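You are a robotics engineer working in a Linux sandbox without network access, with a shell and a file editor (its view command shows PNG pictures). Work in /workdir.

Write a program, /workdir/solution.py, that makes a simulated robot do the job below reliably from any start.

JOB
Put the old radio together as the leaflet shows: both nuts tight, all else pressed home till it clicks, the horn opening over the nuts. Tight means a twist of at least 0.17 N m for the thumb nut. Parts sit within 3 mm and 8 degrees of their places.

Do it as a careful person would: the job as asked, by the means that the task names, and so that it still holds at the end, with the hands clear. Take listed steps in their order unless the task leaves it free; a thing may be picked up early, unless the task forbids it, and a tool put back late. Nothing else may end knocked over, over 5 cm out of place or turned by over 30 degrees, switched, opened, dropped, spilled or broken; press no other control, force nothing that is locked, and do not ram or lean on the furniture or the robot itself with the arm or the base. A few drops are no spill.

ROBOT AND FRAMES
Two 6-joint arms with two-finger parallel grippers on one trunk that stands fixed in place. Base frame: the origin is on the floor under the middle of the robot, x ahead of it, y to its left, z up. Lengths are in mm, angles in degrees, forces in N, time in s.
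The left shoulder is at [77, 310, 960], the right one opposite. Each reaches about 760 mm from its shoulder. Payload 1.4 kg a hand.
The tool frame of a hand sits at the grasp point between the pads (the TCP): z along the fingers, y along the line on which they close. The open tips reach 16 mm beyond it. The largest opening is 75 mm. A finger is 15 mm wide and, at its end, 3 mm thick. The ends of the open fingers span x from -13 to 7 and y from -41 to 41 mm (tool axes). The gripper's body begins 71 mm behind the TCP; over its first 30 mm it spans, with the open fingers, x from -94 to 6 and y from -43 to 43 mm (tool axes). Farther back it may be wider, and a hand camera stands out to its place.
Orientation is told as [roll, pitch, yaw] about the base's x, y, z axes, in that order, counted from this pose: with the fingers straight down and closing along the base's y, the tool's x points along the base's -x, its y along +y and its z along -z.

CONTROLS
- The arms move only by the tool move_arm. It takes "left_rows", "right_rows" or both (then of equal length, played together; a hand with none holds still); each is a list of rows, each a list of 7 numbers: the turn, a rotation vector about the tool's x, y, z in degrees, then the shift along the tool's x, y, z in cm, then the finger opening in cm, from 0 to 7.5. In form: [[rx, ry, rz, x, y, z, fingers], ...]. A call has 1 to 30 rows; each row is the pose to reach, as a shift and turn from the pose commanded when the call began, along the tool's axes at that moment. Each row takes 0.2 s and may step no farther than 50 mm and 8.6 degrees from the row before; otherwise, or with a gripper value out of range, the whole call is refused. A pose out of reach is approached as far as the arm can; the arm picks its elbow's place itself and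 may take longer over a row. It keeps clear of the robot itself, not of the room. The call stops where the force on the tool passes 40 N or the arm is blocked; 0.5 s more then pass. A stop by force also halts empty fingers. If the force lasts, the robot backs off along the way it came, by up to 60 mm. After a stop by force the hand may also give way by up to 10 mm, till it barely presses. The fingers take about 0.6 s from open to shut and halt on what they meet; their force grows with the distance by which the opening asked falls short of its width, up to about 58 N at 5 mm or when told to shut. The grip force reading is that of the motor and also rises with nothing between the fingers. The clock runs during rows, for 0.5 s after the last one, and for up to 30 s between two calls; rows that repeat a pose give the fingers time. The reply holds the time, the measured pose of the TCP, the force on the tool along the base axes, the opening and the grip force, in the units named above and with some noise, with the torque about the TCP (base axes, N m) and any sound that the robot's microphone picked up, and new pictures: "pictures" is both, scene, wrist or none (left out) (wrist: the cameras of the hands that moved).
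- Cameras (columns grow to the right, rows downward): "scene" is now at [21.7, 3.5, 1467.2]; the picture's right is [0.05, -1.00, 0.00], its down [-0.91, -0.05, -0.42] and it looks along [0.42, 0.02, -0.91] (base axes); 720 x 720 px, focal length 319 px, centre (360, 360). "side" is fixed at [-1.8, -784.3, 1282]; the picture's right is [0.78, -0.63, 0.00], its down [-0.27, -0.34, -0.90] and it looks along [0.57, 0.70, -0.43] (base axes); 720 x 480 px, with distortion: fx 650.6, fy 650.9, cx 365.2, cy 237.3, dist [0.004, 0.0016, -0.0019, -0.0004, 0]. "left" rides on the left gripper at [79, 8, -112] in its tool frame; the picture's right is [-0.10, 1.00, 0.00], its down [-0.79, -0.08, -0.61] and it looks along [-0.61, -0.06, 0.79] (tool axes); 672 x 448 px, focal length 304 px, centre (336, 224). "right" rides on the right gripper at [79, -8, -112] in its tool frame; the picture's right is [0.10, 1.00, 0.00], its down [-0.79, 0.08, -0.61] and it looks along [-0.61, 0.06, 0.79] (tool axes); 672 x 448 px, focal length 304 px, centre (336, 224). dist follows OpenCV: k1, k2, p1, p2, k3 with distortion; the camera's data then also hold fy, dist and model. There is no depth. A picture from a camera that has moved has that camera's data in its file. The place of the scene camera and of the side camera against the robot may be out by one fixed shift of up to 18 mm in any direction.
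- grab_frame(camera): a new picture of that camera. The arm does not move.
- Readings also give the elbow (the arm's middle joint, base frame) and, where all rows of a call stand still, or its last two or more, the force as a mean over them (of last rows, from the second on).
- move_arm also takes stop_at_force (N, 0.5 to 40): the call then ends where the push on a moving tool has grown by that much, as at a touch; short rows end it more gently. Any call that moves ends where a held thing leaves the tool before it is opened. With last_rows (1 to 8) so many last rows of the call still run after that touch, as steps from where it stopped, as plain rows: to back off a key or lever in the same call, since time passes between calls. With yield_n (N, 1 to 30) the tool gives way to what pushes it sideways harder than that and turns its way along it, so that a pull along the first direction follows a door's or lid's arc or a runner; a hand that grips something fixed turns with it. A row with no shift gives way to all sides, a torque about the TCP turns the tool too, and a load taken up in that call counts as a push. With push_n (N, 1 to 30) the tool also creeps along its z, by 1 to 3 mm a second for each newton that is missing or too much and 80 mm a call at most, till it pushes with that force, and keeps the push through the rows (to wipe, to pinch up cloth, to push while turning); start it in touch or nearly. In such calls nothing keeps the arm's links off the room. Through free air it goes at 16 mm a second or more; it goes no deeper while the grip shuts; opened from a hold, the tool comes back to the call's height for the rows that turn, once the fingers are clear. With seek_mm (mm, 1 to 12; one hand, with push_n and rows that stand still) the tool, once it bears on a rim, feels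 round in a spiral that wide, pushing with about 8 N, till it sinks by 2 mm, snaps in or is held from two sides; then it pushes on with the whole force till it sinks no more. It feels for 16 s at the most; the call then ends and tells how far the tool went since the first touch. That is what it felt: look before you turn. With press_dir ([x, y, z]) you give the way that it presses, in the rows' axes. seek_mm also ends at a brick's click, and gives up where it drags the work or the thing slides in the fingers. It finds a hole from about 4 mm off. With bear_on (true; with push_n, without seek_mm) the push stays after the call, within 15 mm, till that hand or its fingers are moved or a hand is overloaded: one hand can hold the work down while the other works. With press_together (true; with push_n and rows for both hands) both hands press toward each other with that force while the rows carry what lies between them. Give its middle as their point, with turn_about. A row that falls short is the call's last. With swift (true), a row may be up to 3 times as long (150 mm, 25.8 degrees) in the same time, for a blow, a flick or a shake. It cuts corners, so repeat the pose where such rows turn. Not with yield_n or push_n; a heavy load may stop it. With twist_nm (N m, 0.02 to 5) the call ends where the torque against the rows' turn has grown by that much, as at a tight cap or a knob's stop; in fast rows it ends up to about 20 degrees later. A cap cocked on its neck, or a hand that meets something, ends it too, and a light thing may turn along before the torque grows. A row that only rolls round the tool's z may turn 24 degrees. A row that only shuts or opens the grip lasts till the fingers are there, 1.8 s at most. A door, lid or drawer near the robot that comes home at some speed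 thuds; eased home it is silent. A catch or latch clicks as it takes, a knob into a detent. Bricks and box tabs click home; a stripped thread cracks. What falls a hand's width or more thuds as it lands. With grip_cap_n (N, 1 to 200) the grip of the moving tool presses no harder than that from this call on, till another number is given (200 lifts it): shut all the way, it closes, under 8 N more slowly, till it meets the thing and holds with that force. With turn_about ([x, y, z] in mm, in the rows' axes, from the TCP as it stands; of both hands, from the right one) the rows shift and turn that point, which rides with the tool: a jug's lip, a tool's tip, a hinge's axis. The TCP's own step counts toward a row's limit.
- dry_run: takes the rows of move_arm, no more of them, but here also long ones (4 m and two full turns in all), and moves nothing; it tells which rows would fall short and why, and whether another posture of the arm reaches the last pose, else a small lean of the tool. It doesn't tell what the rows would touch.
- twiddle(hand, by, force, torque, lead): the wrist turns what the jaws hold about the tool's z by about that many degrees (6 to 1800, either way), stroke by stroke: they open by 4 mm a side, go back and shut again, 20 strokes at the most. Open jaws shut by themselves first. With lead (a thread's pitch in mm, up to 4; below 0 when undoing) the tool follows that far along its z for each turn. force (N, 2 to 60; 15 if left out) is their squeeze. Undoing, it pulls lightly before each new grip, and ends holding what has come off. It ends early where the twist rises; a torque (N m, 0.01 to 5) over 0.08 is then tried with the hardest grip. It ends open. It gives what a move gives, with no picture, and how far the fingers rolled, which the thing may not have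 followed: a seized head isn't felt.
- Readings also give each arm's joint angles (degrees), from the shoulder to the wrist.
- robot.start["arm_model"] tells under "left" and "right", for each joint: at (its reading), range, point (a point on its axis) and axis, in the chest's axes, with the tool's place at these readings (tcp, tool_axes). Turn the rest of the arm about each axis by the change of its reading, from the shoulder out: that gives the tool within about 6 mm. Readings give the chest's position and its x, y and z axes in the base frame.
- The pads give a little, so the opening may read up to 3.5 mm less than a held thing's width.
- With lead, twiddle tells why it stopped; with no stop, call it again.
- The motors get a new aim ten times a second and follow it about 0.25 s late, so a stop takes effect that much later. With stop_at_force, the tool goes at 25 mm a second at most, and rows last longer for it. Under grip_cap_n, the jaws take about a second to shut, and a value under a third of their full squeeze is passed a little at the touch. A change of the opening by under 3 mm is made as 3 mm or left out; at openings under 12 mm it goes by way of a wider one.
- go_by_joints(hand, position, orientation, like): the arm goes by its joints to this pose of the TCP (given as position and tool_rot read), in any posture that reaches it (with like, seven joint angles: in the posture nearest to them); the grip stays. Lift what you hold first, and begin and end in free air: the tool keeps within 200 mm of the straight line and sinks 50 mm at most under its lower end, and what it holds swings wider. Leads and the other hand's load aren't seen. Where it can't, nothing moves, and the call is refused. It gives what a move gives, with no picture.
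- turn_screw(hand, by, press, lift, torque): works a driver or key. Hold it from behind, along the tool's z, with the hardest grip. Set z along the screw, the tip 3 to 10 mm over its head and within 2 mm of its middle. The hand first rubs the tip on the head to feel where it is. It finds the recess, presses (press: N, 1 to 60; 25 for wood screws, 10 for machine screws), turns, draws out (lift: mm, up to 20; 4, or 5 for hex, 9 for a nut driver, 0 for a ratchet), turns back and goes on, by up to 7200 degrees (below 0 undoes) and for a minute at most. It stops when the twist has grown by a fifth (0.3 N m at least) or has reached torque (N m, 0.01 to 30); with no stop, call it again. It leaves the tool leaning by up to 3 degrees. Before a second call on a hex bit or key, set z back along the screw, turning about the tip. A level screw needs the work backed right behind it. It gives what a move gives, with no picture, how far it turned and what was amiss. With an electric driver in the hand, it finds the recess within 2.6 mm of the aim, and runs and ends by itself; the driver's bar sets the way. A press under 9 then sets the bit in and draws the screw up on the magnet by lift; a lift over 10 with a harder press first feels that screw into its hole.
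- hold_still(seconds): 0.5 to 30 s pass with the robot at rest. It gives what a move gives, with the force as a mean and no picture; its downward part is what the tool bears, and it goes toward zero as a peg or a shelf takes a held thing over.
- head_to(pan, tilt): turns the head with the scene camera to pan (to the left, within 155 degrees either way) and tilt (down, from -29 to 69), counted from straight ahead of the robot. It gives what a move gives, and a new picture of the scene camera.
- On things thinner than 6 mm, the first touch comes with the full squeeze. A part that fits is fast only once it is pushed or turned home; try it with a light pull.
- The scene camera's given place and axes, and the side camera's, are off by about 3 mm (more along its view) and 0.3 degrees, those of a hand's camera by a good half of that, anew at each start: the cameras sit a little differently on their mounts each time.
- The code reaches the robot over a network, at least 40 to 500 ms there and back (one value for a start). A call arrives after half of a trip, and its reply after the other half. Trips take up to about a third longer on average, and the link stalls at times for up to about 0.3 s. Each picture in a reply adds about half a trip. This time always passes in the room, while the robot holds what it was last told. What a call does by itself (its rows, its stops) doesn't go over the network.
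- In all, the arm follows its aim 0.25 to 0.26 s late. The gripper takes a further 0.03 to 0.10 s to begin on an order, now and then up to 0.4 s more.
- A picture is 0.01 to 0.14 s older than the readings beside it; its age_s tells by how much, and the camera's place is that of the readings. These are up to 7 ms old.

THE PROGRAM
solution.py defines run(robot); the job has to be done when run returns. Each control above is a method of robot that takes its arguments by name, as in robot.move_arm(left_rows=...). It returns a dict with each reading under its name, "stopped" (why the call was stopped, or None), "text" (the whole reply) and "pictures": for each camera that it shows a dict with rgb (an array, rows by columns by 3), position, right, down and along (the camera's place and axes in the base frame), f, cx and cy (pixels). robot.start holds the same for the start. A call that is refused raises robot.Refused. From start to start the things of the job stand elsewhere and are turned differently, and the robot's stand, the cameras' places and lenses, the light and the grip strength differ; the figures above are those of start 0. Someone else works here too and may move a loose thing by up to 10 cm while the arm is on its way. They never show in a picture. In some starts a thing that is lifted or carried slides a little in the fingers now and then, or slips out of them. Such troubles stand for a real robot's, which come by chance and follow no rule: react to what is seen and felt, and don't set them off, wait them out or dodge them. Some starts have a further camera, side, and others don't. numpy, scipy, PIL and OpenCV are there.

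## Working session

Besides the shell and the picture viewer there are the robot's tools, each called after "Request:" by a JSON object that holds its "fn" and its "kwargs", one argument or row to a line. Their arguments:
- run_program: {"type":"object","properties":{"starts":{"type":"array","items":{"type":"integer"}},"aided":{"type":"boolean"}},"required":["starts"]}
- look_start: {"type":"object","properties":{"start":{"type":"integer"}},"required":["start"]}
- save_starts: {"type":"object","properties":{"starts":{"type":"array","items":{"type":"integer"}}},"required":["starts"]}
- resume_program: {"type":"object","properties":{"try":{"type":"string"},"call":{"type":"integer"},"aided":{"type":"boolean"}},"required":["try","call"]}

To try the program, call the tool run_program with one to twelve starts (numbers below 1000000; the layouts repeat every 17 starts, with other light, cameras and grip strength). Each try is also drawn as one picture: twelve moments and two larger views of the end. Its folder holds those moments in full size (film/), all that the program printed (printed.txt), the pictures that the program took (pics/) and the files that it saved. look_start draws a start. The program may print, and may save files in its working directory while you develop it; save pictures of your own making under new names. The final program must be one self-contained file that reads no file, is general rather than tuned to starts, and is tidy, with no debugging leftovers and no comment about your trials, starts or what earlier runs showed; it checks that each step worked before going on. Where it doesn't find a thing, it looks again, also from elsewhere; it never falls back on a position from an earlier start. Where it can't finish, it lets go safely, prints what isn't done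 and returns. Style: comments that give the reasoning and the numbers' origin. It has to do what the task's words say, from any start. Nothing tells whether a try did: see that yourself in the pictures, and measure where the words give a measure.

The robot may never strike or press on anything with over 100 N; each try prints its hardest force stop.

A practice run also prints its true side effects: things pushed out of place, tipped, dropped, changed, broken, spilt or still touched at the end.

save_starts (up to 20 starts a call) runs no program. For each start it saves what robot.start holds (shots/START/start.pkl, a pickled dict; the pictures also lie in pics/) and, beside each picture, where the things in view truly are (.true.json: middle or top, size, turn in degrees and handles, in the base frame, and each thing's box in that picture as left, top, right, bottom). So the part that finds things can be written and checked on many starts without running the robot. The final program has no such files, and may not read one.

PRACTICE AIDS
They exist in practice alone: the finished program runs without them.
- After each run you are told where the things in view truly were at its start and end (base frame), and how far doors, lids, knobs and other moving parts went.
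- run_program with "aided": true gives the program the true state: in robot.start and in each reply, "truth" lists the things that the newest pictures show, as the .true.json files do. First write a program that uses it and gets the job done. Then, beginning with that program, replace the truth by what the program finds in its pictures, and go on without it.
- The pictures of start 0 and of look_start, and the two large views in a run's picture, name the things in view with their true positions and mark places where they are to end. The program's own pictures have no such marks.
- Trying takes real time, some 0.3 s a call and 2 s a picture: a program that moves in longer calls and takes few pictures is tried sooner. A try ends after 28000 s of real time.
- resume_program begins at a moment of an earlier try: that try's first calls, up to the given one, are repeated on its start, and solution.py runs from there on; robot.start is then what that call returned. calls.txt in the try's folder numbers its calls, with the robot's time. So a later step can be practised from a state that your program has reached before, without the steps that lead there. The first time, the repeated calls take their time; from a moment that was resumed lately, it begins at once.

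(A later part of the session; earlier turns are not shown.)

```bash
cd /workdir; cat src/g_work.py | sed -n 420,660p
```

```text
            # A miss may shift it in the fingers, so it is lined up anew each time.
            seat = self.line_up(arm, place, rim)
            TRACE("lined up", self, arm, seat, np.any(spot))
            self.dip(arm, seat, rim, spot, PLUNGE)
            TRACE("dip", arm, seat, rim, spot)
            arm.bear(pose(seat[:3, :3], [*arm.part[:2, 3], max(seat[2, 3], arm.part[2, 3] - 5)]), 2.5)
            TRACE("light", arm, seat, rim, spot)
            # Even on the rim the readings sink by 2 to 5 mm as the arm gives, so a camera decides.
            if self.depth(arm, place, rim) > least:
                self.press_home(arm, pose(seat[:3, :3], [*arm.part[:2, 3], seat[2, 3]]), gently)
                if gently or "snap" in arm.heard or self.depth(arm, place, rim) > least:
                    return
            self.dip(arm, seat, rim, (0, 0), 0)
        raise Setback("it did not find its hole")

    @staticmethod
    def press_home(arm, seat, gently):
        """Pushes with 5 N, or harder and harder till it clicks; the task names up to 30 N."""
        aim, upright = seat, seat @ inv(arm.grip)
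        for force in range(5, 6 if gently else 36, 2):
            if "snap" in arm.heard or not arm.bear(aim, force):
                break
            TRACE("push", arm, seat, force)
            # It clicks only if it stands within 2 or 3 degrees of upright. So the hand gives way
            # to the couple on it, and makes up for drifting sideways as the wrist winds up.
            seat = turn(arm.couple(force), 1, seat[:3, 3]) @ seat
            drift = (arm.strained - upright)[:3, 3] * (1, 1, 0)
            aim = pose(seat[:3, :3], aim[:3, 3] - 0.7 * drift)
        for force in (3, 0):
            arm.bear(seat, force)
        TRACE("push", arm, seat, 0)

    def stroke(self, arm, thing, nut, grip):
        """The tool's poses, degree by degree, that turn a nut as far clockwise as there is room."""
        tools = nut @ turn(Z, -np.arange(181)) @ grip
        q = arm.joints(tools[::5])
        free = (arm.slack(q) > -1) & (self.bench.clearance(*arm.balls(q, 25), thing) > -1)
        # Whole eighths of a turn, so that the fingers meet its flats again.
        span = 5 * (np.argmin(np.r_[free, False]) - 1) // 45 * 45
        if span < 45:
            raise Setback("the hand has no room to turn it")
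        return tools[:span + 1]

    def start_nut(self, arm, place, rim):
        """Sets the held nut on its stud and turns it till the thread has taken it."""
        for spot in SPOTS[:9]:
            seat = self.line_up(arm, place, rim)
            TRACE("lined up", self, arm, seat, np.any(spot))
            self.dip(arm, seat, rim, spot, 3)
            nut = pose(seat[:3, :3], arm.part[:3, 3])
            tools = self.stroke(arm, arm.held, nut, inv(arm.grip))
            arm.bear(nut, 4.5)
            TRACE("push", arm, seat, 4.5)
            path = arm.paced(arm.joints(tools), 0.9)
            for rows in np.array_split(path, 2):
                arm.aim = rows[-1]
                arm.play(arm.wound(rows, -4.5 * Z))
            TRACE("push", arm, seat, "turned", len(tools))
            # A nut that has bitten follows a pull of 6 mm by some 2 mm, as the arm gives.
            before = arm.tool()
            arm.straight(shift(6 * Z) @ before, free=False)
            TRACE("push", arm, seat, "pulled", (arm.tool() - before)[2, 3])
            if (arm.tool() - before)[2, 3] < 3.8:
                arm.straight(before, free=False)
                return len(tools)
            arm.travel(arm.joints(shift(7 * Z) @ tools[::-1]), 0.9)
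        raise Setback("it does not take to its thread")

    @staticmethod
    def wring(arm, tools, slow):
        """Turns a nut along a stroke, the first `slow` degrees step by step.

        Gives how far it went and whether it is tight.
        """
        path, at = arm.joints(tools), 0
        while at < len(path) - 1:
            if at < slow:
                at = min(at + 3, len(path) - 1)
                arm.follow(path[[at, at]], free=False)
            elif arm.travel(path[at:], free=False, twist_nm=0.15):
                at = len(path) - 1
            else:
                at = max(at, np.linalg.norm(turn_of(inv(tools) @ arm.tool()), axis=1).argmin())
                slow = at + 15
            TRACE("wring", at, arm, arm.torque, arm.reply[arm.name + "_ft_force"], arm.reply[arm.name + "_grasp_force"], arm.heard)
            if arm.torque[2] > TIGHT:
                return at, True
        return at, False

    def tighten(self, move):
        """Runs a nut down its stud, stroke by stroke, till two grips in a row find it tight."""
        bench, arm, thing = self.bench, move.arm, move.thing
        place, grip, width = inv(bench.cabinet) @ move.end, NUT.grips[move.grip], NUT.widths[move.grip]
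        arm.gap, phase, tight = width + RELEASE + 2, 0, 0
        self.go(arm, arm.joints(shift(LIFT * Z) @ move.end @ grip))
        for k in range(70):
            if k % 3 == 0 or phase:
                cabinet = bench.find_socket(bench.look(arm), arm, place[:3, 3])
                if cabinet is None:
                    raise Setback("its stud is not to be seen")
            nut = shift(max(THREAD - thing.turned / 360, 0) * Z) @ cabinet @ place
            tools = self.stroke(arm, thing, nut, grip)
            arm.straight(shift(14 * Z) @ tools[phase], tools[phase], speed=0.4)
            arm.fingers(0)
            TRACE("regrip", k, arm, inv(bench.cabinet) @ cabinet, arm.reply[arm.name + "_ft_force"])
            gripped, empty = abs(arm.opening - width) < 4, arm.opening < 4
            went, felt = self.wring(arm, tools[phase:], 15 * bool(tight)) if gripped else (0, False)
            thing.turned, phase = thing.turned + went, (phase + went) % 45
            tight = felt * (1 + (tight and went < 20))
            arm.fingers(width + RELEASE + 2)
            self.edge_along(arm, 14 * Z)
            TRACE("nut", self, arm, thing, tight)
            if not gripped:
                thing.place = None if empty else thing.place
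                raise Setback("the fingers did not close on it as they should")
            if tight == 2:
                return
            back = shift(14 * Z) @ tools[:np.linalg.norm(turn_of(inv(tools) @ arm.tool()), axis=1).argmin() + 1]
            arm.travel(arm.joints(back[::-1]), 2.2, swift=True)
        raise Setback("it does not get tight")

    def fit_in(self, move, seated):
        """Sets the held part in its place, unless it is `seated` there already, and lets go.

        Tells whether it is home, or has yet to be turned or pressed in another grip.
        """
        bench, arm, thing, kind = self.bench, move.arm, move.thing, move.thing.kind
        place, rim = inv(bench.cabinet) @ move.end, DEPTHS[bench.things.index(thing)]
        tool = move.end @ kind.grips[move.grip]
        gently = kind in (LINK, NUT) or kind is HORN and not seated and tipping(arm, move.end, tool) > TIPPY
        arm.heard, self.posts = "", []
        if seated:
            self.press_home(arm, arm.taken[0], gently)
        else:
            self.lift(arm)
            self.go(arm, arm.joints(shift((rim + 14) * Z) @ tool))
            if kind is NUT:
                thing.turned = self.start_nut(arm, place, rim)
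            else:
                self.plug_in(arm, place, rim, gently)
        home = kind is LINK or kind is not NUT and "snap" in arm.heard
        # Round the horn there is room, and a finger that brushed it now would tip it.
        room, back = (ROOM, STAND_OFF) if kind is HORN else (RELEASE, 30)
        self.let_go(arm, room)
        thing.lost, thing.place = None, place
        self.edge_along(arm, back * (Z if kind is NUT else -arm.tool()[:3, 2]))
        TRACE("fitted", self, arm, thing)
        if home or gently:
            return home
        # Another grip may press it home. If that has failed too, it is taken out once more.
        if seated:
            thing.T, thing.known, thing.place = move.end, move.end, None
        raise Setback("it did not click")

    def stands_true(self, thing):
        """Whether a part that was left loose in its socket still stands within 5 degrees."""
        place, seat = thing.place, self.bench.cabinet @ thing.place
        thing.T, thing.known, thing.place = seat, seat, None
        if self.inspect(thing) and np.linalg.norm(turn_of(inv(seat) @ thing.T)) < 5:
            thing.T, thing.known, thing.place = None, None, place
        TRACE("stands", inv(seat) @ (seat if thing.T is None else thing.T))
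        return thing.place is not None

    def choose(self, thing, shunned):
        """The next move: of the thing itself, or of a neighbour that lies in its way."""
        planner, own = self.planner, shunned[thing.kind]
        if thing.place is not None:
            move = planner.seated_move(thing, own)
        else:
            moves = (planner.next_move(other, shunned[other.kind], thing) for other in planner.hindrances(thing))
            move = next(filter(None, moves), None) or planner.next_move(thing, own)
        if move is None:
            # What seems to be in the way may be a mistake.
            self.survey(afresh=True)
            raise Setback("no hand can take it as it lies")
        return move

    def mount(self, thing):
        """Gets one part from wherever it lies into its place. Tells whether that worked."""
        shunned, setbacks = {kind: np.zeros((2, len(kind.grips))) for kind in PARTS}, 0
        just_laid = False
        for _ in range(20):
            move = None
            try:
                self.recover()
                seated = thing.place is not None and (thing.kind is not HORN or self.stands_true(thing))
                if not seated:
                    self.locate(thing, just_laid)
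                move, just_laid = self.choose(thing, shunned), False
                if seated and thing.kind is NUT:
                    self.tighten(move)
                    return True
                self.grasp(move)
                if not move.final:
                    self.lift(move.arm)
                    self.lay_down(move.arm, move.end, move.end @ move.thing.kind.grips[move.grip])
                    just_laid = True
                    continue
                if self.fit_in(move, seated):
                    return True
            except TROUBLES as setback:
                print(f"{thing.kind.name}: {setback}")
                TRACE("SETBACK", setback)
                setbacks, just_laid = setbacks + (1 if move else 3), False
                if setbacks > PATIENCE:
                    break
                if move:
                    # The next try is to differ from this one.
                    grips = move.thing.kind.grips
                    off = inv(grips[move.grip]) @ grips
                    unlike = np.linalg.norm(off[:, :3, 3], axis=1) / 20 + np.linalg.norm(turn_of(off), axis=1) / 25
                    shunned[move.thing.kind][self.arms.index(move.arm)] += 1.5 * np.exp(-unlike)
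        return False

    def stand_down(self):
        """Leaves both hands empty and clear of the table."""
        for _ in range(3):
            try:
                self.recover()
                for arm in self.arms:
                    self.park(arm)
                return
            except TROUBLES as setback:
                print(f"drawing back: {setback}")
                TRACE("SETBACK", setback)


def run(robot):
    worker, done = Worker(robot), 0
    try:
        worker.get_ready()
    except Setback as setback:
        print(setback)
    else:
        # The leaflet's order is kept, so a part that fails ends the work.
        while done < len(PARTS) and worker.mount(worker.bench.things[done]):
            done += 1
    if worker.bench.cabinet is not None:
        worker.stand_down()
    left = ", ".join(kind.name for kind in PARTS[done:])
    print(f"Not fitted: {left}." if left else "The radio is put together.")
```

```bash
cd /workdir; cat src/f_plan.py
```

```text
# ---------------------------------------------------------------------------------------------
# Planning: which hand takes a part how, whether it has to be laid down on the way, and by which
# route the arm goes. Costs are in no unit; laying a part down and taking it again counts 5.
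# ---------------------------------------------------------------------------------------------

# The fingers open this much wider than the part, come from this far back along their own line,
# and a part is lifted or lowered straight by this much.
ROOM, STAND_OFF, LIFT = 14, 55, 35
# To let go of a part that sits in its place, less will do.
RELEASE = 6
# The parts click at 11 to 25 N. The horn does so only within 2 degrees of upright, which at its
# top is 5 mm, a sixth of TIPPY.
PUSH, TIPPY = 21, 30

# One carry of a thing: by which arm and grip, from which pose to which, and whether that is its seat.
Move = namedtuple("Move", "thing arm grip start end final")


def keep_sound_grips(kind):
    """Drops the grips in which, or on the way to which, the hand meets the part elsewhere."""
    def room(gaps, off):
        centres = carry(kind.grips @ shift(off), hand_at(gaps))
        near = kind.shape.quick_distance(centres.reshape(-1, 3)).reshape(centres.shape[:2])
        return (near - HAND_BALLS[:, 3]).min(1)

    sound = room(kind.widths + 1, 0 * X) > -0.6
    if kind in (GREEN_COIL, BLUE_COIL):
        # A coil's ring stands out beyond its base, so a hand that is a little off would catch it.
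        sound &= np.minimum(room(kind.widths + 5, 3 * X), room(kind.widths + 5, -3 * X)) > -0.6
    for back in range(0, STAND_OFF, 9):
        sound &= room(kind.widths + ROOM, -back * Z) > 2.5
    kind.grips, kind.widths, kind.costs = kind.grips[sound], kind.widths[sound], kind.costs[sound]


for _kind in set(PARTS):
    keep_sound_grips(_kind)


def squared(kind, T):
    """The same pose of a round part, spun so that its y axis is level if it lies."""
    if not kind.round or abs(T[2, 2]) > 0.9:
        return T
    return T @ turn(Z, np.degrees(np.arctan2(T[2, 1], T[2, 0])))


def tipping(arm, T, tools):
    """How far the hand's command strays sideways for a push on the horn, weighed by its height.

    The wrist's stiffness is known to a sixth, and that much of this goes into tipping the horn.
    """
    wound = arm.wound(arm.joints(tools), PUSH * unit(T[:3, 3] - tools[..., :3, 3]))
    return np.linalg.norm((arm.tool(wound) - tools)[..., :2, 3], axis=-1) * (tools - T)[..., 2, 3] / 150


def reach_cost(arm, tools, back=STAND_OFF):
    """How hard it is for the arm to be at these poses, above them and back from them."""
    q = np.array([arm.joints(T) for T in (tools, shift(LIFT * Z) @ tools, tools @ shift(-back * Z))])
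    slack = arm.slack(q).min(0)
    # How many mm the arm could still stretch: near its full length a degree is worth very little.
    spare = 2 * UPPER_ARM * (1 - np.cos(np.radians(q[..., 2].min(0) - STRETCHED) / 2))
    costs = 2.5 * np.exp(-np.maximum(slack, 0) / 6) + 3 * np.exp(-spare / 10)
    return np.where(slack > 0, costs, np.inf)


def room_cost(bench, arm, thing, tools, widths, room, back, table_grace):
    """How near the hand comes to other things at these poses and on its way there and back."""
    stages = [(tools @ shift(-way * Z), widths + room, way / 8) for way in back * np.r_[0, 0.2, 0.5, 1]]
    stages += [(shift(way * Z) @ tools, widths, way / 8) for way in (0, LIFT / 2, LIFT)]
    near = np.min([bench.clearance(*arm.balls(arm.joints(T), gap), thing, table_grace) - spare
                   for T, gap, spare in stages], 0)
    return np.where(near > 1, 8 / np.maximum(near, 1), np.inf)


def table_grips(kind, T, level):
    """The spins and grips by which a part that lies like T can be taken, with their costs."""
    spins, grips = grid(range(len(kind.spins)), range(len(kind.grips))).astype(int).T
    tools = T @ kind.spins[spins] @ kind.grips[grips]
    some = tools[:, 2, 2] < 0.2
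    spins, grips, tools = spins[some], grips[some], tools[some]
    heights = carry(tools, hand_at(kind.widths[grips] + ROOM))[..., 2] - HAND_BALLS[:, 3] - level
    height, camera = heights.min(1), carry(tools, (79, 0, -112))[:, 2] - level
    # Pads that close aslant shove the part, and a camera near the table sees depths badly.
    costs = (np.minimum((tools[:, 2, 1] / 0.2) ** 2, 2.5) + np.maximum(90 - camera, 0) / 40
             + 4 / np.maximum(height, 1) + kind.costs[grips])
    return spins[height > 0], grips[height > 0], costs[height > 0]


class Stop:
    """A pose at which a part is taken or left, and for each hand and grip the best way to."""

    def __init__(self, T, grip_count):
        self.T, self.checked = T, False
        self.costs, self.spins = np.full((2, grip_count), np.inf), np.zeros((2, grip_count), int)

    def note(self, hand, spins, grips, costs):
        self.costs[hand] = np.inf
        order = np.argsort(-costs)
        self.costs[hand, grips[order]], self.spins[hand, grips[order]] = costs[order], spins[order]


class Planner:
    def __init__(self, bench, arms):
        self.bench, self.arms, self.random = bench, arms, np.random.default_rng(0)

    def weigh(self, arm, thing, T, spins, grips, costs, room=ROOM, back=STAND_OFF):
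        tools = T @ thing.kind.spins[spins] @ thing.kind.grips[grips]
        costs = costs + reach_cost(arm, tools, back)
        some = np.isfinite(costs)
        if some.any():
            costs[some] += room_cost(self.bench, arm, thing, tools[some],
                                     thing.kind.widths[grips[some]], room, back, 30 * (room == ROOM))
        return costs

    def on_table(self, thing, T):
        kind = thing.kind
        stop = Stop(squared(kind, T), len(kind.grips))
        # If it seems to lie in the table, it is the table's height that is out.
        level = min(self.bench.level(carry(T, kind.shape.middle)), carry(T, kind.shape.points)[:, 2].min())
        spins, grips, costs = table_grips(kind, stop.T, level)
        for hand, arm in enumerate(self.arms):
            stop.note(hand, spins, grips, self.weigh(arm, thing, stop.T, spins, grips, costs))
        stop.checked = True
        return stop

    def at_seat(self, thing, T, seated=False):
        kind = thing.kind
        room, back = (ROOM, STAND_OFF) if seated or kind is HORN else (RELEASE, 30)
        stop = Stop(T, len(kind.grips))
        spins, grips = grid(range(len(kind.spins)), range(len(kind.grips))).astype(int).T
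        # The camera has to see the panel from above.
        camera = T @ kind.spins[spins] @ kind.grips[grips] @ self.arms[0].mount
        height = camera[:, 2, 3] - self.bench.cabinet[2, 3]
        base = kind.costs[grips] + np.where(height > 15, np.maximum(70 - height, 0) / 30, np.inf)
        if kind is not HORN:
            # The picture ends 36 degrees from its middle, and the socket should lie well in it.
            _, down, along = carry(inv(camera), T[:3, 3]).T
            base += np.maximum(np.degrees(np.arctan2(np.abs(down), along)) - 26, 0) / 3
            # Nor should the parts that are in place already hide it.
            marks = np.c_[T[:2, 3] + grid((-9, 9), (-9, 9)), [self.bench.cabinet[2, 3] + 17] * 4]
            some = np.isfinite(base)
            base[some] += 6 * self.bench.hidden(marks, camera[some, :3, 3] + 10 * Z, thing).mean(1)
        for hand, arm in enumerate(self.arms):
            if kind is NUT:
                costs = self.weigh(arm, thing, T, spins, grips, base, RELEASE, 0)
                costs = stroke_costs(costs.reshape(len(kind.spins), -1)).ravel()
            else:
                costs = self.weigh(arm, thing, T, spins, grips, base, room, back)
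                # The joints need room to wind up for the push, and the less of that the better.
                some = np.isfinite(costs)
                tools = T @ kind.spins[spins[some]] @ kind.grips[grips[some]]
                q, thrust, gently = arm.joints(tools), -Z, np.full(len(tools), kind is LINK)
                if kind is HORN:
                    # A grip that would tip it can still set it in, for another to press it home.
                    thrust, tips = unit(T[:3, 3] - tools[:, :3, 3]), tipping(arm, T, tools)
                    gently = (tips > TIPPY) & (not seated)
                    costs[some] += np.where(gently, 7, tips / 6)
                wound = arm.wound(q, np.where(gently, 6, PUSH)[:, None] * thrust)
                # At 20 degrees a wrist joint counts as blocked.
                most = np.abs(wound - q).max(1)
                costs[some] += most / 20 + np.maximum(most - 15, 0) / 2 + np.maximum(-arm.slack(wound), 0)
            stop.note(hand, spins, grips, costs)
        return stop

    def spare_places(self, thing, rests, away_from=None):
        """Stops on the free table, weighed by reach alone as yet."""
        bench, kind, stops = self.bench, thing.kind, []
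        spots = grid(range(250, int(bench.wall), 40), range(-560, 561, 40), [bench.table])
        spots = spots[bench.inland(spots) > 45]
        if away_from:
            spots = spots[np.linalg.norm(spots - away_from.middle, axis=1) > 110 + kind.shape.radius]
        for rest in rests:
            poses = (shift(spots)[:, None] @ kind.lying((0, 0, 0), 20, [rest])).reshape(-1, 4, 4)
            poses = poses @ inv(rest) @ squared(kind, rest)
            outline = kind.shape.sparse[::len(kind.shape.sparse) // 40 + 1]
            room = bench.clearance(carry(poses, outline), 0, thing, table_grace=99)
            poses, room = poses[room > 16], room[room > 16]
            spins, grips, base = table_grips(kind, squared(kind, rest), 0)
            least = np.full(len(kind.grips), np.inf)
            np.minimum.at(least, grips, base)
            spins, grips, base = [a[base < least[grips] + 0.3] for a in (spins, grips, base)]
            tools = poses[:, None] @ (kind.spins[spins] @ kind.grips[grips])
            new = [Stop(T, len(kind.grips)) for T in poses]
            # What slips from the fingers near the table's rim goes over it; what stands tall tips.
            risk = (30 / room + np.maximum(130 - bench.inland(poses[:, :3, 3]), 0) / 40
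                    + max(carry(rest, kind.shape.middle)[2] - 60, 0) / 8)
            for hand, arm in enumerate(self.arms):
                costs = base + reach_cost(arm, tools) + risk[:, None]
                for stop, row in zip(new, costs):
                    stop.note(hand, spins, grips, row)
            stops += new
        return stops

    def best_move(self, thing, costs, first, last, final):
        """The move from one stop to another by the hand and grip that cost least; or None."""
        if costs.min() == np.inf:
            return None
        hand, grip = np.unravel_index(costs.argmin(), costs.shape)
        start, end = [stop.T @ thing.kind.spins[stop.spins[hand, grip]] for stop in (first, last)]
        TRACE("plan", thing, hand, grip, costs.min(), first.costs[hand, grip], last.costs[hand, grip], final)
        return Move(thing, self.arms[hand], grip, start, end, final)

    def resting_place(self, arm):
        """Poses of part and tool to lay the held part down as it sits in the fingers; or None."""
        thing = copy.copy(arm.held)
        thing.kind = kind = copy.copy(thing.kind)
        kind.grips, kind.widths, kind.costs = inv(arm.grip)[None], np.array([arm.opening]), np.zeros(1)
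        hand, at = self.arms.index(arm), arm.part[:3, 3]

        def cost(stop):
            return stop.costs[hand, 0] + np.linalg.norm(stop.T[:3, 3] - at) / 150

        stops = sorted(self.spare_places(thing, kind.rests[:kind.usual if thing.lost is None else None]), key=cost)
        stop = min([self.on_table(thing, stop.T) for stop in stops[:30]], key=cost, default=None)
        if stop is None or cost(stop) == np.inf:
            return None
        end = stop.T @ kind.spins[stop.spins[hand, 0]]
        return end, end @ kind.grips[0]

    def next_move(self, thing, shunned, away_from=None):
        """The first move of the cheapest way to the thing's seat, or None.

        shunned:   an extra cost for each hand and grip, for those that went wrong before.
        away_from: another thing; this one is then only to be moved out of that one's way.
        """
        kind, seat = thing.kind, self.bench.cabinet @ SEATS[self.bench.things.index(thing)]
        first, last = self.on_table(thing, thing.T), self.at_seat(thing, seat)
        take, fit = first.costs + shunned, last.costs + shunned
        best, target = take + fit + (np.inf if away_from else 0), last
        stops, tipped = [], []
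        if 9 < best.min() and take.min() < np.inf:
            # What has fallen over may have to lie on its side once more before it is right again.
            tilt = angle(thing.T[:3, 2], Z) * (kind.rests[0][2, 2] > 0.99)
            fallen = thing.lost is not None or tilt > 25
            stops = self.spare_places(thing, kind.rests[:None if fallen else kind.usual], away_from)
            # Near the table a hand turns a low part by some 80 degrees at the most. So it may be
            # set down askew, as nearly upright as can be, to topple on from there.
            tipped = self.spare_places(thing, [kind.posed(turn(X, left)) for left in tilt - np.arange(40, 91, 10)
                                               if left > 0], away_from)
        if stops or tipped:
            hopes = np.r_[[np.nan] * len(stops), [15 + angle(stop.T[:3, 2], Z) / 3 for stop in tipped]]
            stops, firm = stops + tipped, np.isnan(hopes)
            costs = np.array([stop.costs for stop in stops])
            for _ in range(200):
                # What it costs from each spare place on, directly or by way of one more.
                direct = np.where(firm, (costs + fit).min((1, 2)), hopes)
                onward = 5 + (costs + direct[:, None, None]).min(0)
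                rest = np.where(firm, np.minimum(direct, (costs + onward).min((1, 2))), hopes)
                total = take + 5 + costs + rest[:, None, None]
                k = total.min((1, 2)).argmin()
                if total[k].min() >= best.min():
                    break
                used = [k]
                if rest[k] < direct[k]:
                    hand, grip = np.unravel_index((costs[k] + onward).argmin(), onward.shape)
                    used.append((costs[:, hand, grip] + direct).argmin())
                if all(stops[i].checked for i in used):
                    best, target = total[k], stops[k]
                    break
                for i in used:
                    if not stops[i].checked:
                        stops[i] = self.on_table(thing, stops[i].T)
                        costs[i] = np.maximum(costs[i], stops[i].costs)
        return self.best_move(thing, best, first, target, target is last)

    def seated_move(self, thing, shunned):
        """The best grip on a part that is in its place but has yet to be turned or pressed home."""
        stop = self.at_seat(thing, self.bench.cabinet @ thing.place, True)
        return self.best_move(thing, stop.costs + 2 * shunned, stop, stop, True)

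    def hindrances(self, thing):
        """The neighbours without which the thing would be much easier to take, the worst first."""
        def cost_without(others):
            poses = [(other.T, other.known) for other in others]
            for other in others:
                other.T = other.known = None
            cost = self.on_table(thing, thing.T).costs.min()
            for other, (T, known) in zip(others, poses):
                other.T, other.known = T, known
            return cost

        others = [other for other in self.bench.neighbours(thing, 90) if other.kind is not HOLDER]
        now, costs = cost_without([]), {other: cost_without([other]) for other in others}
        helpful = sorted([other for other in others if costs[other] < now - 5], key=costs.get)
        # It may take more than one to free it.
        return helpful or (others if now == np.inf and cost_without(others) < now else [])

    def other(self, arm):
        return self.arms[arm is self.arms[0]]

    def apart(self, arm, centres, radii):
        """The least room that each set of balls has from the other arm and its load."""
        other = self.other(arm)
        if other.away:
            return np.full(centres.shape[:-2], np.inf)
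        balls, sizes = other.balls(other.q, other.opening)
        room = cdist(centres.reshape(-1, 3), balls[sizes > 8]) - sizes[sizes > 8]
        room = room.min(1)
        if other.held:
            load = other.held.kind.shape.quick_distance(carry(inv(other.part), centres.reshape(-1, 3)))
            room = np.minimum(room, load)
        return (room.reshape(centres.shape[:-1]) - radii).min(-1)

    def route(self, arm, goal, spare=0):
        """Joint angles on a clear way to `goal`: the straight one, bent as little as needs be."""
        start = arm.q
        share = (1 - np.cos(np.linspace(0, np.pi, 36))) / 2
        straight = start + share[:, None] * (goal - start)
        waves = np.sin(np.pi * np.outer(share, (1, 2, 3))) / (1, 2, 4)

        def shortfall(paths):
            centres, radii = arm.balls(paths, arm.gap, arm.held is not None)
            room = np.minimum(self.bench.clearance(centres, radii + spare, arm.held),
                              self.apart(arm, centres, radii + 10))
            gone = np.linalg.norm(centres - centres[:, :1], axis=-1).max(-1)
            left = np.linalg.norm(centres - centres[:, -1:], axis=-1).max(-1)
            # Near its ends the way need not be freer than they are.
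            wanted = np.minimum(np.minimum(room[:, :1] + 0.12 * gone, room[:, -1:] + 0.12 * left), 24)
            slack = arm.slack(paths)
            tight = np.minimum(np.minimum(slack[:, :1], slack[:, -1:]), 2) - slack
            return np.maximum(wanted - 2 - room, 0).max(1) + np.maximum(tight, 0).max(1)

        bend, worst = np.zeros((3, 6)), shortfall(straight[None])[0]
        for attempt in range(25):
            if worst == 0:
                break
            bends = bend + self.random.normal(0, 1, (16, 3, 6)) * (4, 5, 5, 6, 6, 8)
            if attempt == 0:
                # Drawing back the shoulder and raising the forearm lifts the hand.
                bends[:] = 0
                bends[:, 0, 1:4] = grid((0, -6, -14, -26), (0, -6, -14, -26)) @ [[1, 0, 0.5], [0, 1, -0.5]]
            short = shortfall(straight + waves @ bends)
            k = np.argmin(short + 0.01 * np.abs(bends).sum((1, 2)))
            if short[k] < worst:
                bend, worst = bends[k], short[k]
        if worst > 6:
            raise Setback("no clear way for the arm")
        return straight + waves @ bend


def stroke_costs(costs):
    """For a nut the costs by spin and grip go by how far the hand can then turn it clockwise."""
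    free, run = np.isfinite(costs), np.zeros(costs.shape)
    worst, going = np.where(free, costs, 0), free
    for steps in range(1, 13):
        going = going & np.roll(free, steps, 0)
        run, worst = run + going, np.where(going, np.maximum(worst, np.roll(costs, steps, 0)), worst)
    # Spins are 15 degrees apart, the nut's flats 45.
    return np.where(run >= 3, 0.3 * worst + 6 / np.maximum(run // 3, 1), np.inf)
```

```bash
cd /workdir; cat src/e_bench.py
```

```text
# ---------------------------------------------------------------------------------------------
# What is known of the table and all on it, and how the cameras keep that up to date.
# ---------------------------------------------------------------------------------------------

class Thing:
    """T: its pose while it lies loose and is not lost. place: its pose in the cabinet.

    known:    where it was last laid down or seen from close by.
    mistakes: points at which the head camera took something else for it.
    lost:     where it fell from the fingers, till it has been set right again.
    turned:   for a nut, by how many degrees it has gone down its thread.
    """

    def __init__(self, kind):
        self.kind = kind
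        self.T = self.place = self.known = self.lost = None
        self.mistakes, self.turned = [], 0

    @property
    def middle(self):
        return carry(self.T, self.kind.shape.middle)


def clash(shape, T, other, at):
    """Whether two things would share so much room that one of them must be a mistake."""
    return max(shape.sunk(other, inv(T) @ at), other.sunk(shape, inv(at) @ T)) > 0.2


def ranked(fits):
    return sorted(fits, key=lambda fit: -fit[0])


def best_of(fits):
    return ranked(fits)[0]


def sight_lines(marks, eyes):
    shares = np.linspace(0.04, 0.85, 24)[:, None]
    return (1 - shares) * marks[..., None, :] + shares * eyes[:, None, None]


def levelled(T):
    return swing(T[:3, 2], Z, T[:3, 3]) @ T


class Bench:
    def __init__(self):
        self.things = [Thing(kind) for kind in PARTS + [HOLDER]]
        self.cabinet = self.table = self.wall = self.rim = None
        # The head camera's error, its picture from before anything fell, and what is new since.
        self.head_error, self.before, self.news = pose(), None, []

    def pose_of(self, thing):
        return thing.T if thing.place is None else self.cabinet @ thing.place

    def standing(self, skip=None, sure=False):
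        """The shape and pose of all that is about, or only of what was seen from close by."""
        return [(CABINET, self.cabinet)] + [
            (thing.kind.shape, self.pose_of(thing)) for thing in self.things
            if thing is not skip and self.pose_of(thing) is not None
            and (not sure or thing.place is not None or thing.T is thing.known)]

    def neighbours(self, thing, within):
        """The loose things that lie within about so many mm of this one, the nearest first."""
        def apart(other):
            points = carry(inv(thing.T) @ other.T, other.kind.shape.sparse)
            return thing.kind.shape.quick_distance(points).min()

        others = [other for other in self.things if other is not thing and other.T is not None]
        return sorted([other for other in others if apart(other) < within], key=apart)

    def clearance(self, centres, radii, skip=None, table_grace=0):
        """The least room, up to 30 mm, that each set of balls has."""
        points = centres.reshape(-1, 3)
        radii = np.broadcast_to(radii, centres.shape[:-1]).ravel()
        x, z = points[:, 0], points[:, 2] - self.table
        # The leaflet leans back by 16 degrees; the robot's own stand ends at about x = 130.
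        near = np.minimum.reduce([z + table_grace, 0.96 * (self.wall + 0.28 * z - x),
                                  np.maximum(x - 140, points[:, 2] - 1050)]) - radii
        low = np.flatnonzero(z - radii < 280)
        points, radii = points[low], radii[low]
        # A thing may well still be where it was, though the head camera no longer makes it out.
        doubts = [(thing.kind.shape, thing.known) for thing in self.things
                  if thing is not skip and thing.known is not None and thing.known is not thing.T]
        for shape, T in self.standing(skip) + doubts:
            ends = carry(T, grid(*zip(shape.low, shape.high)))
            close = np.arange(len(low))
            for k in (1, 0, 2):
                off = np.abs(points[close, k] - ends[:, k].mean()) - np.ptp(ends[:, k]) / 2
                close = close[off < radii[close] + 30]
            if len(close):
                room = shape.quick_distance(carry(inv(T), points[close])) - radii[close]
                near[low[close]] = np.minimum(near[low[close]], room)
        return np.minimum(near.reshape(centres.shape[:-1]).min(-1), 30)

    def hidden(self, marks, eyes, skip=None):
        """For each eye and each of its marks, whether something stands in the line of sight."""
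        return self.clearance(sight_lines(marks, eyes), 0, skip, table_grace=99) < 1

    def inland(self, points):
        """How far the points lie inside the table's rim."""
        return -(points[..., :2] @ self.rim[:, :2].T + self.rim[:, 2]).max(-1)

    def bare_table(self, eye):
        """Points of the table that nothing should hide from `eye`."""
        points = grid(range(200, int(self.wall), 12), range(-700, 700, 12), [self.table])
        points = points[self.inland(points) > 15]
        rising = (eye - points) / np.maximum(eye[2] - points[:, 2:], 1)
        rays = points[:, None] + np.array([5, 30, 60])[:, None] * rising[:, None]
        return points[self.clearance(rays, 0, table_grace=99) > 10]

    def grounds(self, view):
        """Which pixels look onto the table, and which onto the panel."""
        pixels = np.stack(np.meshgrid(*map(np.arange, view.free.shape[::-1])), -1)
        below = view.on_level(pixels, self.table)
        on_panel = carry(inv(self.cabinet), view.on_level(pixels, self.cabinet[2, 3]))
        on_panel = (np.abs(on_panel[..., :2]) < (84, 174)).all(-1) & (view.eye[2] > self.cabinet[2, 3])
        return (self.inland(below) > 0) & (below[..., 0] < self.wall - 5) & ~on_panel, on_panel

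    @staticmethod
    def mute_greys(view, on_table, on_panel):
        """Floor, leaflet and panel are grey like some of the parts: there only hues count."""
        view.evidence = view.evidence.copy()
        grey = on_panel & (view.tone[..., 2] < -0.3) | ~on_table & ~on_panel
        for colour in (BLACK, CHROME, CREAM, BROWN, PINE):
            view.evidence[colour][grey] = np.minimum(view.evidence[colour][grey], 0)

    # ----- The head camera sees the whole table, to some 3 mm.

    def first_sight(self, picture):
        """Finds the cabinet, and from it the table. Tells whether that worked."""
        view = View(picture)
        ahead = np.array([520, 0, 800])
        view.read_colours(grid(range(330, 650, 15), range(-450, 450, 15), [740]))
        T, slide = view.match(CABINET, shift(ahead) @ turn(Z, np.arange(0, 360, 6)), 260, 8)[:2]
        T = view.slid(CABINET, T, slide, "level")
        T, slide = view.match(CABINET, T @ turn(Z, grid((0, 180), range(-4, 5, 2)).sum(1)), 15, 2.5)[:2]
        T = view.slid(CABINET, T, slide, "level")
        T, found, _ = view.fit(CABINET, T, T, (0.3, 0.3, 2, 10, 10, 20), [2] * 4 + [1] * 5)
        TRACE("first sight", found)
        if found < 0.5:
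            return False
        # The cabinet stands level, which takes the tilt out of the camera's given pose.
        self.cabinet, self.head_error = levelled(T), levelled(T) @ inv(T)
        self.table = self.cabinet[2, 3] - PANEL_HEIGHT
        # The leaflets stand 30 to 50 mm behind the cabinet; from there on all is out of bounds.
        self.wall = self.cabinet[0, 3] + CABINET.high[0] + 30
        view.T = self.head_error @ view.T
        points = grid(range(100, 1000, 5), range(-1000, 1000, 5), [self.table])
        wood = view.at(view.evidence[WOOD], view.project(points)[0]).reshape(180, -1) > -0.5
        patches = ndimage.label(ndimage.binary_opening(wood, iterations=2))[0].ravel()
        # A row of parts may cut the wood in two, so all patches near the cabinet belong to it.
        near = patches[CABINET.distance(carry(inv(self.cabinet), points)) < 120]
        self.rim = ConvexHull(points[np.isin(patches, near[near > 0]), :2]).equations
        return True

    def survey(self, picture):
        """Finds the cabinet and all loose things anew."""
        view = View(picture)
        view.T = self.head_error @ view.T
        view.read_colours(self.bare_table(view.eye))
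        T, slide = view.match(CABINET, self.cabinet @ turn(Z, np.arange(-24, 25, 3)), 130, 4)[:2]
        T = view.slid(CABINET, T, slide, "level")
        T, found, _ = view.fit(CABINET, T, T, (0.01, 0.01, 2, 5, 5, 0.01), [2, 2, 1.5, 1, 1])
        # The arms are calibrated on the cabinet's first pose, so only a real move counts.
        moved = carry(T, CABINET.sparse) - carry(self.cabinet, CABINET.sparse)
        if found > 0.45 and np.abs(moved).max() > 3:
            self.cabinet = T
        self.find_things(view, [thing for thing in self.things if thing.place is None])
        if all(thing.lost is None for thing in self.things):
            self.before = view.rgb
        self.news = self.changes(view)

    def changes(self, view):
        """Points where something has turned up that no known thing accounts for.

        A fallen part may show none of its colours, as when its brass mirrors the dark panel.
        """
        on_table, on_panel = self.grounds(view)
        change = np.abs(view.rgb - self.before).max(2) > 8 + 0.08 * self.before.max(2)
        change &= on_panel | on_table & (view.evidence[WOOD] < -0.5)
        for shape, T in self.standing()[1:]:
            change &= ~view.covered(shape, carry(T, shape.points), 5)
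        blobs, count = ndimage.label(ndimage.binary_dilation(change, iterations=4))
        points = []
        for pixels in (np.argwhere(change & (blobs == k + 1)) for k in range(count)):
            if len(pixels) >= 12:
                level = self.table + PANEL_HEIGHT * np.median(on_panel[tuple(pixels.T)]).round()
                points.append(view.on_level(pixels.mean(0)[::-1], level + 8) - 8 * Z)
        return points

    def find_things(self, view, things):
        """Looks for these things all over the table and the panel."""
        view.hide(CABINET, carry(self.cabinet, CABINET.points[CABINET.colours != PANEL]), 2)
        for thing in self.things:
            if thing not in things and self.pose_of(thing) is not None:
                view.hide(thing.kind.shape, carry(self.pose_of(thing), thing.kind.shape.points), 3)
        on_table, on_panel = self.grounds(view)
        view.read_colours(self.bare_table(view.eye), view.wood, on_table)
        self.mute_greys(view, on_table, on_panel)
        levels = np.where(on_panel, self.cabinet[2, 3], np.where(on_table, self.table, np.nan))
        # Large things of a plain colour first: a nut would fit into the brass of any of them.
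        order = [HORN, GREEN_COIL, BLUE_COIL, RED_VALVE, GOLD_VALVE, LINK, SILVER_VALVE, BROWN_KNOB,
                 CREAM_KNOB, NUT, HOLDER]
        # What still lies where it did comes before all that, so that no twin is taken for it.
        sought = [thing for thing in things if not self.stayed(view, thing)]
        for thing in things:
            if thing in sought:
                thing.T = None
            else:
                view.hide(thing.kind.shape, carry(thing.T, thing.kind.shape.points), 0)
        for thing in sorted(sought, key=lambda thing: order.index(thing.kind)):
            thing.T = self.search(view, thing, levels)
            if thing.T is not None:
                view.hide(thing.kind.shape, carry(thing.T, thing.kind.shape.points), 0)

    @staticmethod
    def stayed(view, thing):
        if thing.T is None:
            return False
        _, slide, _, share = view.match(thing.kind.shape, [thing.T], 6)
        if share > 0.55 and np.abs(slide).max() > 2:
            thing.T = view.slid(thing.kind.shape, thing.T, slide, "level")
        return share > 0.55

    def search(self, view, thing, levels):
        """The pose of the best match for a thing, or None."""
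        kind, shape = thing.kind, thing.kind.shape
        signs = np.maximum(view.evidence[kind.colour], 0) * view.free * np.isfinite(levels)
        signs = cv2.GaussianBlur(signs, (0, 0), 3)
        peaks = np.argwhere((signs == ndimage.maximum_filter(signs, 17)) & (signs > 0.1))
        peaks = peaks[np.argsort(-signs[tuple(peaks.T)])]
        mark = shape.points[shape.colours == kind.colour].mean(0)
        matches = []
        peaks = [peak for peak in peaks if np.isfinite(levels[tuple(peak)])]
        for v, u in peaks[:16 // len(kind.rests)]:
            for k, rest in enumerate(kind.rests):
                poses = kind.lying(levels[v, u] * Z, 15, [rest])
                poses = shift([view.on_level((u, v), p[2]) - p for p in carry(poses, mark)]) @ poses
                for some in np.array_split(poses, len(poses) // 7 + 1):
                    T, slide, score, _ = view.match(shape, some, 25 + shape.radius / 4)
                    odds = 1 if k < kind.usual else 0.6
                    matches.append((score * odds, view.slid(shape, T, slide, "level"), odds))
        best, tried = (0, None), []
        for _, T, odds in ranked(matches):
            ends = carry(T, [shape.middle, shape.middle + 20 * Z])
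            if (len(tried) == 7 or any(np.abs(ends - other).max() < 6 for other in tried)
                    or any(np.abs(ends[0] - point).max() < 20 for point in thing.mistakes)):
                continue
            tried.append(ends)
            T, slide, score, share = view.match(shape, self.turned(kind, T, range(-9, 10, 3)), 5)
            T = view.slid(shape, T, slide, "level")
            T, found, _ = view.fit(shape, T, shift(carry(T, shape.middle)), (0.01, 0.01, 2, 2, 2, 0.01),
                                   (1, 1, 0.8))
            score *= (0.2 + found) * odds
            if share > 0.4 and score > best[0]:
                if not any(clash(shape, T, *other) for other in self.standing()[1:]):
                    best = (score, T)
        return best[1]

    @staticmethod
    def turned(kind, T, degrees):
        if kind.round and abs(T[2, 2]) > 0.99:
            return T[None]
        return turn(Z, np.array(degrees), carry(T, kind.shape.middle)) @ T

    # ----- The hand cameras see to some tenths of a mm.

    def look(self, arm):
        """A view of the hand's camera, without the fingers."""
        view = View(arm.picture(), arm.camera(arm.q))
        for hull in hand_hulls(arm.opening):
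            view.hide_hull(carry(arm.tool(), hull), 2)
        view.read_colours(self.bare_table(view.eye), arm.wood, self.without(view, arm).free)
        arm.wood = view.wood
        TRACE("look", self, arm)
        return view

    def without(self, view, arm, shape=None, T=None):
        """The view less what the arm holds, and less all that may hide some of `shape` at T."""
        view = copy.copy(view)
        view.free = view.free.copy()
        if arm.held and arm.held.kind.shape is not shape:
            held = arm.held.kind.shape
            view.hide(held, carry(arm.part, held.points), 2)
        if shape:
            middle, points = carry(T, shape.middle), carry(T, shape.points)
            # What is lower than this hides too little of it to matter.
            lowest, depth = min(middle[2] - 4, points[:, 2].min() + 12), view.project(middle)[1]
            if shape is CABINET:
                lowest, depth = T[2, 3] + 1, np.inf
            elif self.level(middle) > self.table:
                view.hide_sunk(shape, T, self.cabinet[2, 3] - 3, 0)
            for other, at in self.standing():
                if other is not shape or np.linalg.norm(at[:3, 3] - T[:3, 3]) > 1:
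                    points = carry(at, other.points)
                    if other is CABINET:
                        # Its near wall lies behind what leans on it; only the far ones tell.
                        points = points[((points - view.eye) @ at[:3, :3] * other.normals).sum(1) > 0]
                    view.hide(other, points[points[:, 2] > lowest], 1.5, depth)
        return view

    def only_for(self, view, arm, thing, T):
        """The view with just those pixels and colours left that tell of a thing near T."""
        shape = thing.kind.shape
        view = self.without(view, arm, shape, T)
        self.mute_greys(view, *self.grounds(view))
        # Brass that faces the camera squarely glares white.
        glare = view.tone[..., 2] > 0.25
        view.evidence[BRASS][glare] = np.maximum(view.evidence[BRASS][glare], 0)
        for other, at in self.standing(thing, sure=True):
            # A colour tells nothing where it would show without the thing, as at its own socket.
            for colour in np.intersect1d(other.colours, shape.colours):
                behind = view.covered(other, carry(at, other.points[other.colours == colour]), 2)
                view.evidence[colour][behind] = np.minimum(view.evidence[colour][behind], 0)
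        return view

    def find_cabinet(self, view, arm, degrees):
        """The cabinet's pose as a hand sees it whose camera may point so many degrees wrong.

        Gives also the share of its edges found and the fit's weight, in the camera's axes.
        """
        view, T = self.without(view, arm, CABINET, self.cabinet), self.cabinet
        for spread, reach, grain in [(degrees, 20, 5), (degrees / 4, 8, 2.5)][int(degrees < 1):]:
            turns = turn(grid(*[(-spread, 0, spread)] * 3) @ view.T[:3, :3].T, 1, view.eye)
            T = view.slid(CABINET, *view.match(CABINET, turns @ T, reach + 3 * spread, grain)[:2], "swung")
        return view.fit(CABINET, T, view.T, [degrees] * 3 + [4 * degrees] * 3,
                        (4, 4, 3, 3, 2, 2, 1.5, 1.5, 1, 1, 0.8, 0.8))

    def find_socket(self, view, arm, at):
        """The cabinet's pose as seen close by, true above all at its point `at`; or None."""
        clear = self.without(view, arm, CABINET, self.cabinet)

        def settled(T):
            T, found, _ = clear.fit(CABINET, T, T @ shift(at), (0.4, 0.4, 1, 3, 3, 2),
                                    (3, 3, 2, 2, 1.5, 1, 1, 0.8))
            return found, T

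        # The arm is good to 5 mm, and a ring's inner edge is only that far from its outer one.
        fits = [settled(self.cabinet)]
        if fits[0][0] < 0.86:
            fits += [settled(T) for T in shift(grid(*[(-2.5, 2.5)] * 3)) @ self.cabinet]
        for reach in (8, 25):
            if best_of(fits)[0] < 0.6:
                turns = turn(Z, np.linspace(-reach, reach, 9) / 4, carry(self.cabinet, at))
                T, slide = clear.match(CABINET, turns @ self.cabinet, reach, 2)[:2]
                fits.append(settled(clear.slid(CABINET, T, slide, "level")))
        found, T = best_of(fits)
        TRACE("socket", clear, CABINET, T, found)
        return T if found > 0.5 else None

    def find_loose(self, view, arm, thing, thorough):
        """Finds how a thing lies that is known to some 20 mm. Tells whether it was found.

        Unless `thorough`, the pose that it was thought to have is good enough if it fits well.
        """
        kind, shape, view = thing.kind, thing.kind.shape, self.only_for(view, arm, thing, thing.T)

        def settled(T, spread, odds=1.0):
            T, score = view.hunt(shape, T, shift(carry(T, shape.middle)), spread)
            T, found, _ = view.fit(shape, T, shift(carry(T, shape.middle)),
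                                   np.minimum(spread, (1, 1, 1, 0.7, 0.7, 0.7)), (1, 1, 0.8))
            # What would be mostly hidden can be imagined anywhere.
            shown = view.at(view.free, view.project(carry(T, shape.sparse))[0]).mean()
            odds *= self.odds(thing, T) * np.interp(shown, (0.3, 0.6), (0, 1))
            TRACE("loose", view, shape, T, found, score, odds)
            return max(score, 0) * (0.3 + found) * odds, found, T

        def guesses(rests, step):
            """For each rest and each sixth of a turn the pose whose colours match best."""
            middle, matches = carry(best_of(fits)[2], shape.middle), []
            for rest in rests:
                poses = kind.lying([*middle[:2], self.level(middle)], step, [rest])
                for some in np.array_split(poses, max(len(poses) * step // 60, 1)):
                    T, slide, score, _ = view.match(shape, some, 25)
                    T = view.slid(shape, T, slide, "level")
                    matches.append((score * self.odds(thing, T), T))
            return [T for _, T in ranked(matches)]

        # The head camera is good to 6 mm.
        fits = [settled(thing.T, (0.3, 0.3, 6, 6, 6, 0.3))]
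        if thorough or fits[0][1] < 0.75:
            for k, rest in enumerate(kind.rests):
                usual = k < kind.usual or thing.lost is not None
                for T in guesses([rest], 10)[:6 if usual and thorough else 2]:
                    fits.append(settled(T, (0.3, 0.3, 5, 4, 4, 0.3), 0.9 if usual else 0.75))
        if best_of(fits)[1] < 0.85:
            # It may lie with an end on a neighbour.
            fits += [settled(T, (8, 8, 4, 4, 4, 5), 0.8) for _, _, T in ranked(fits)[:4 if thorough else 1]]
        if thorough and best_of(fits)[1] < kind.least + 0.15:
            for T in guesses(kind.leans, 20)[:12:2]:
                fits.append(settled(settled(T, (12, 12, 10, 5, 5, 6))[2], (4, 4, 4, 2, 2, 4), 0.7))
        score, found, T = best_of(fits)
        if found < kind.least or score < 12:
            return False
        thing.T = thing.known = T
        return True

    def odds(self, thing, T):
        """How likely a pose is by the room that it would share with what is known to be there."""
        odds, seats = 1.0, [self.cabinet @ seat for kind, seat in zip(PARTS, SEATS) if kind is thing.kind]
        if T[2, 2] > 0.97 and any(np.linalg.norm((T - seat)[:3, 3]) < 10 for seat in seats):
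            return odds
        for other, at in self.standing(thing, sure=True):
            depth = -other.quick_distance(carry(inv(at) @ T, thing.kind.shape.sparse)).min()
            odds *= np.interp(depth, (4, 8), (1, 0 if other is CABINET else 0.5))
        return odds

    def confirm(self, view, arm, thing):
        """Corrects the pose of a thing that has been seen from close by. Tells whether it fits."""
        shape, view = thing.kind.shape, self.only_for(view, arm, thing, thing.T)
        frame, fits = shift(thing.middle), []
        # Two views of a hand's camera agree within 2 mm, but a lean hardly shows from above.
        for spread in (None, (0.3, 0.3, 1.5, 2, 2, 1.5), (4, 4, 3, 3, 3, 3)):
            if fits and best_of(fits)[1] > 0.8:
                break
            T = view.hunt(shape, thing.T, frame, spread)[0] if spread else thing.T
            T, found, _ = view.fit(shape, T, frame, (0.5, 0.5, 1, 1.5, 1.5, 1.5),
                                   (1, 1, 0.8) if spread else (3, 3, 2, 2, 1.5, 1, 1, 0.8))
            TRACE("loose", view, shape, T, found)
            fits.append((found - 0.03 * len(fits) ** 2, found, T))
        _, found, T = best_of(fits)
        if found > thing.kind.least:
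            thing.T = thing.known = T
        return found > thing.kind.least

    def level(self, point):
        """The height of what lies under a point: the panel or the table."""
        over = (np.abs(carry(inv(self.cabinet), point)[:2]) < (80, 170)).all()
        return self.table + PANEL_HEIGHT * over

    def find_held(self, view, arm):
        """Corrects the held part's pose in the hand. Gives the share of its edges found."""
        shape, tool = arm.held.kind.shape, arm.tool()
        view = self.only_for(view, arm, arm.held, arm.part)
        pinch = tool @ shift(5 * Z)

        def settled(T, spread):
            T, found, _ = view.fit(shape, T, pinch, spread, (2, 1.5, 1, 1, 0.8))
            score = view.weigh(shape, T, pose()[None])[0]
            TRACE("held", view, shape, T, found, score)
            return score, found, T

        firm = (1, 1.5, 1, 1, 0.5, 1)
        score, found, T = settled(tool @ arm.anchor, firm)
        if found < 0.8 and arm.opening > 45:
            # Only a coil's ring is that wide, and it can roll between the pads.
            for rolled in [settled(T @ turn(X, roll, 51 * Z), firm) for roll in (-4, 4, -8, 8)]:
                if rolled[0] > score and rolled[1] > found + 0.06:
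                    score, found, T = rolled
                    arm.anchor = inv(tool) @ T
        if found < 0.8:
            # Between flat pads it can only slide along them or swivel about the closing line.
            slid = settled(view.hunt(shape, T, pinch, (2, 10, 2, 4, 0.7, 4))[0], [0.7] * 6)
            if slid[0] > score + 0.1 * abs(score) + 2 and slid[1] > found + 0.08:
                _, found, T = slid
                TRACE("slid", inv(tool @ arm.anchor) @ T)
                arm.anchor = inv(tool) @ T
        arm.grip = inv(tool) @ T
        return found

    def find_horn(self, views, arm):
        """The held horn's pose from views that the other hand took of it and of its socket."""
        shape, T, pinch = HORN.shape, arm.part, arm.tool()
        for view in views:
            view.hide_sunk(shape, T, self.cabinet[2, 3] + 1, 1)
            self.mute_greys(view, *self.grounds(view))
        for spread in ((3, 4, 3, 2.5, 2.5, 2.5), [1] * 6):
            T = views[0].hunt(shape, T, pinch, spread, views[1:])[0]

        def settled(T, spread):
            shares, weight = [], 0
            for view in views * 2:
                T, found, weight = view.fit(shape, T, T, spread, (1.5, 1, 0.8), weight)
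                shares.append(found)
            TRACE("horns", views, shape, T, shares[-2:])
            return shares[-2:], T

        # The whole shape gives its lean, but where the plug is the plug itself tells best.
        whole, T = settled(T, (2, 2, 2, 4, 4, 4))
        for view in views:
            view.free &= view.covered(shape, carry(T, shape.points[shape.points[:, 2] < 40]), 4)
        plug, better = settled(T, (0.01, 0.01, 0.01, 2, 2, 2))
        return better if min(plug) > 0.35 else T if np.mean(whole) > 0.5 else None
```

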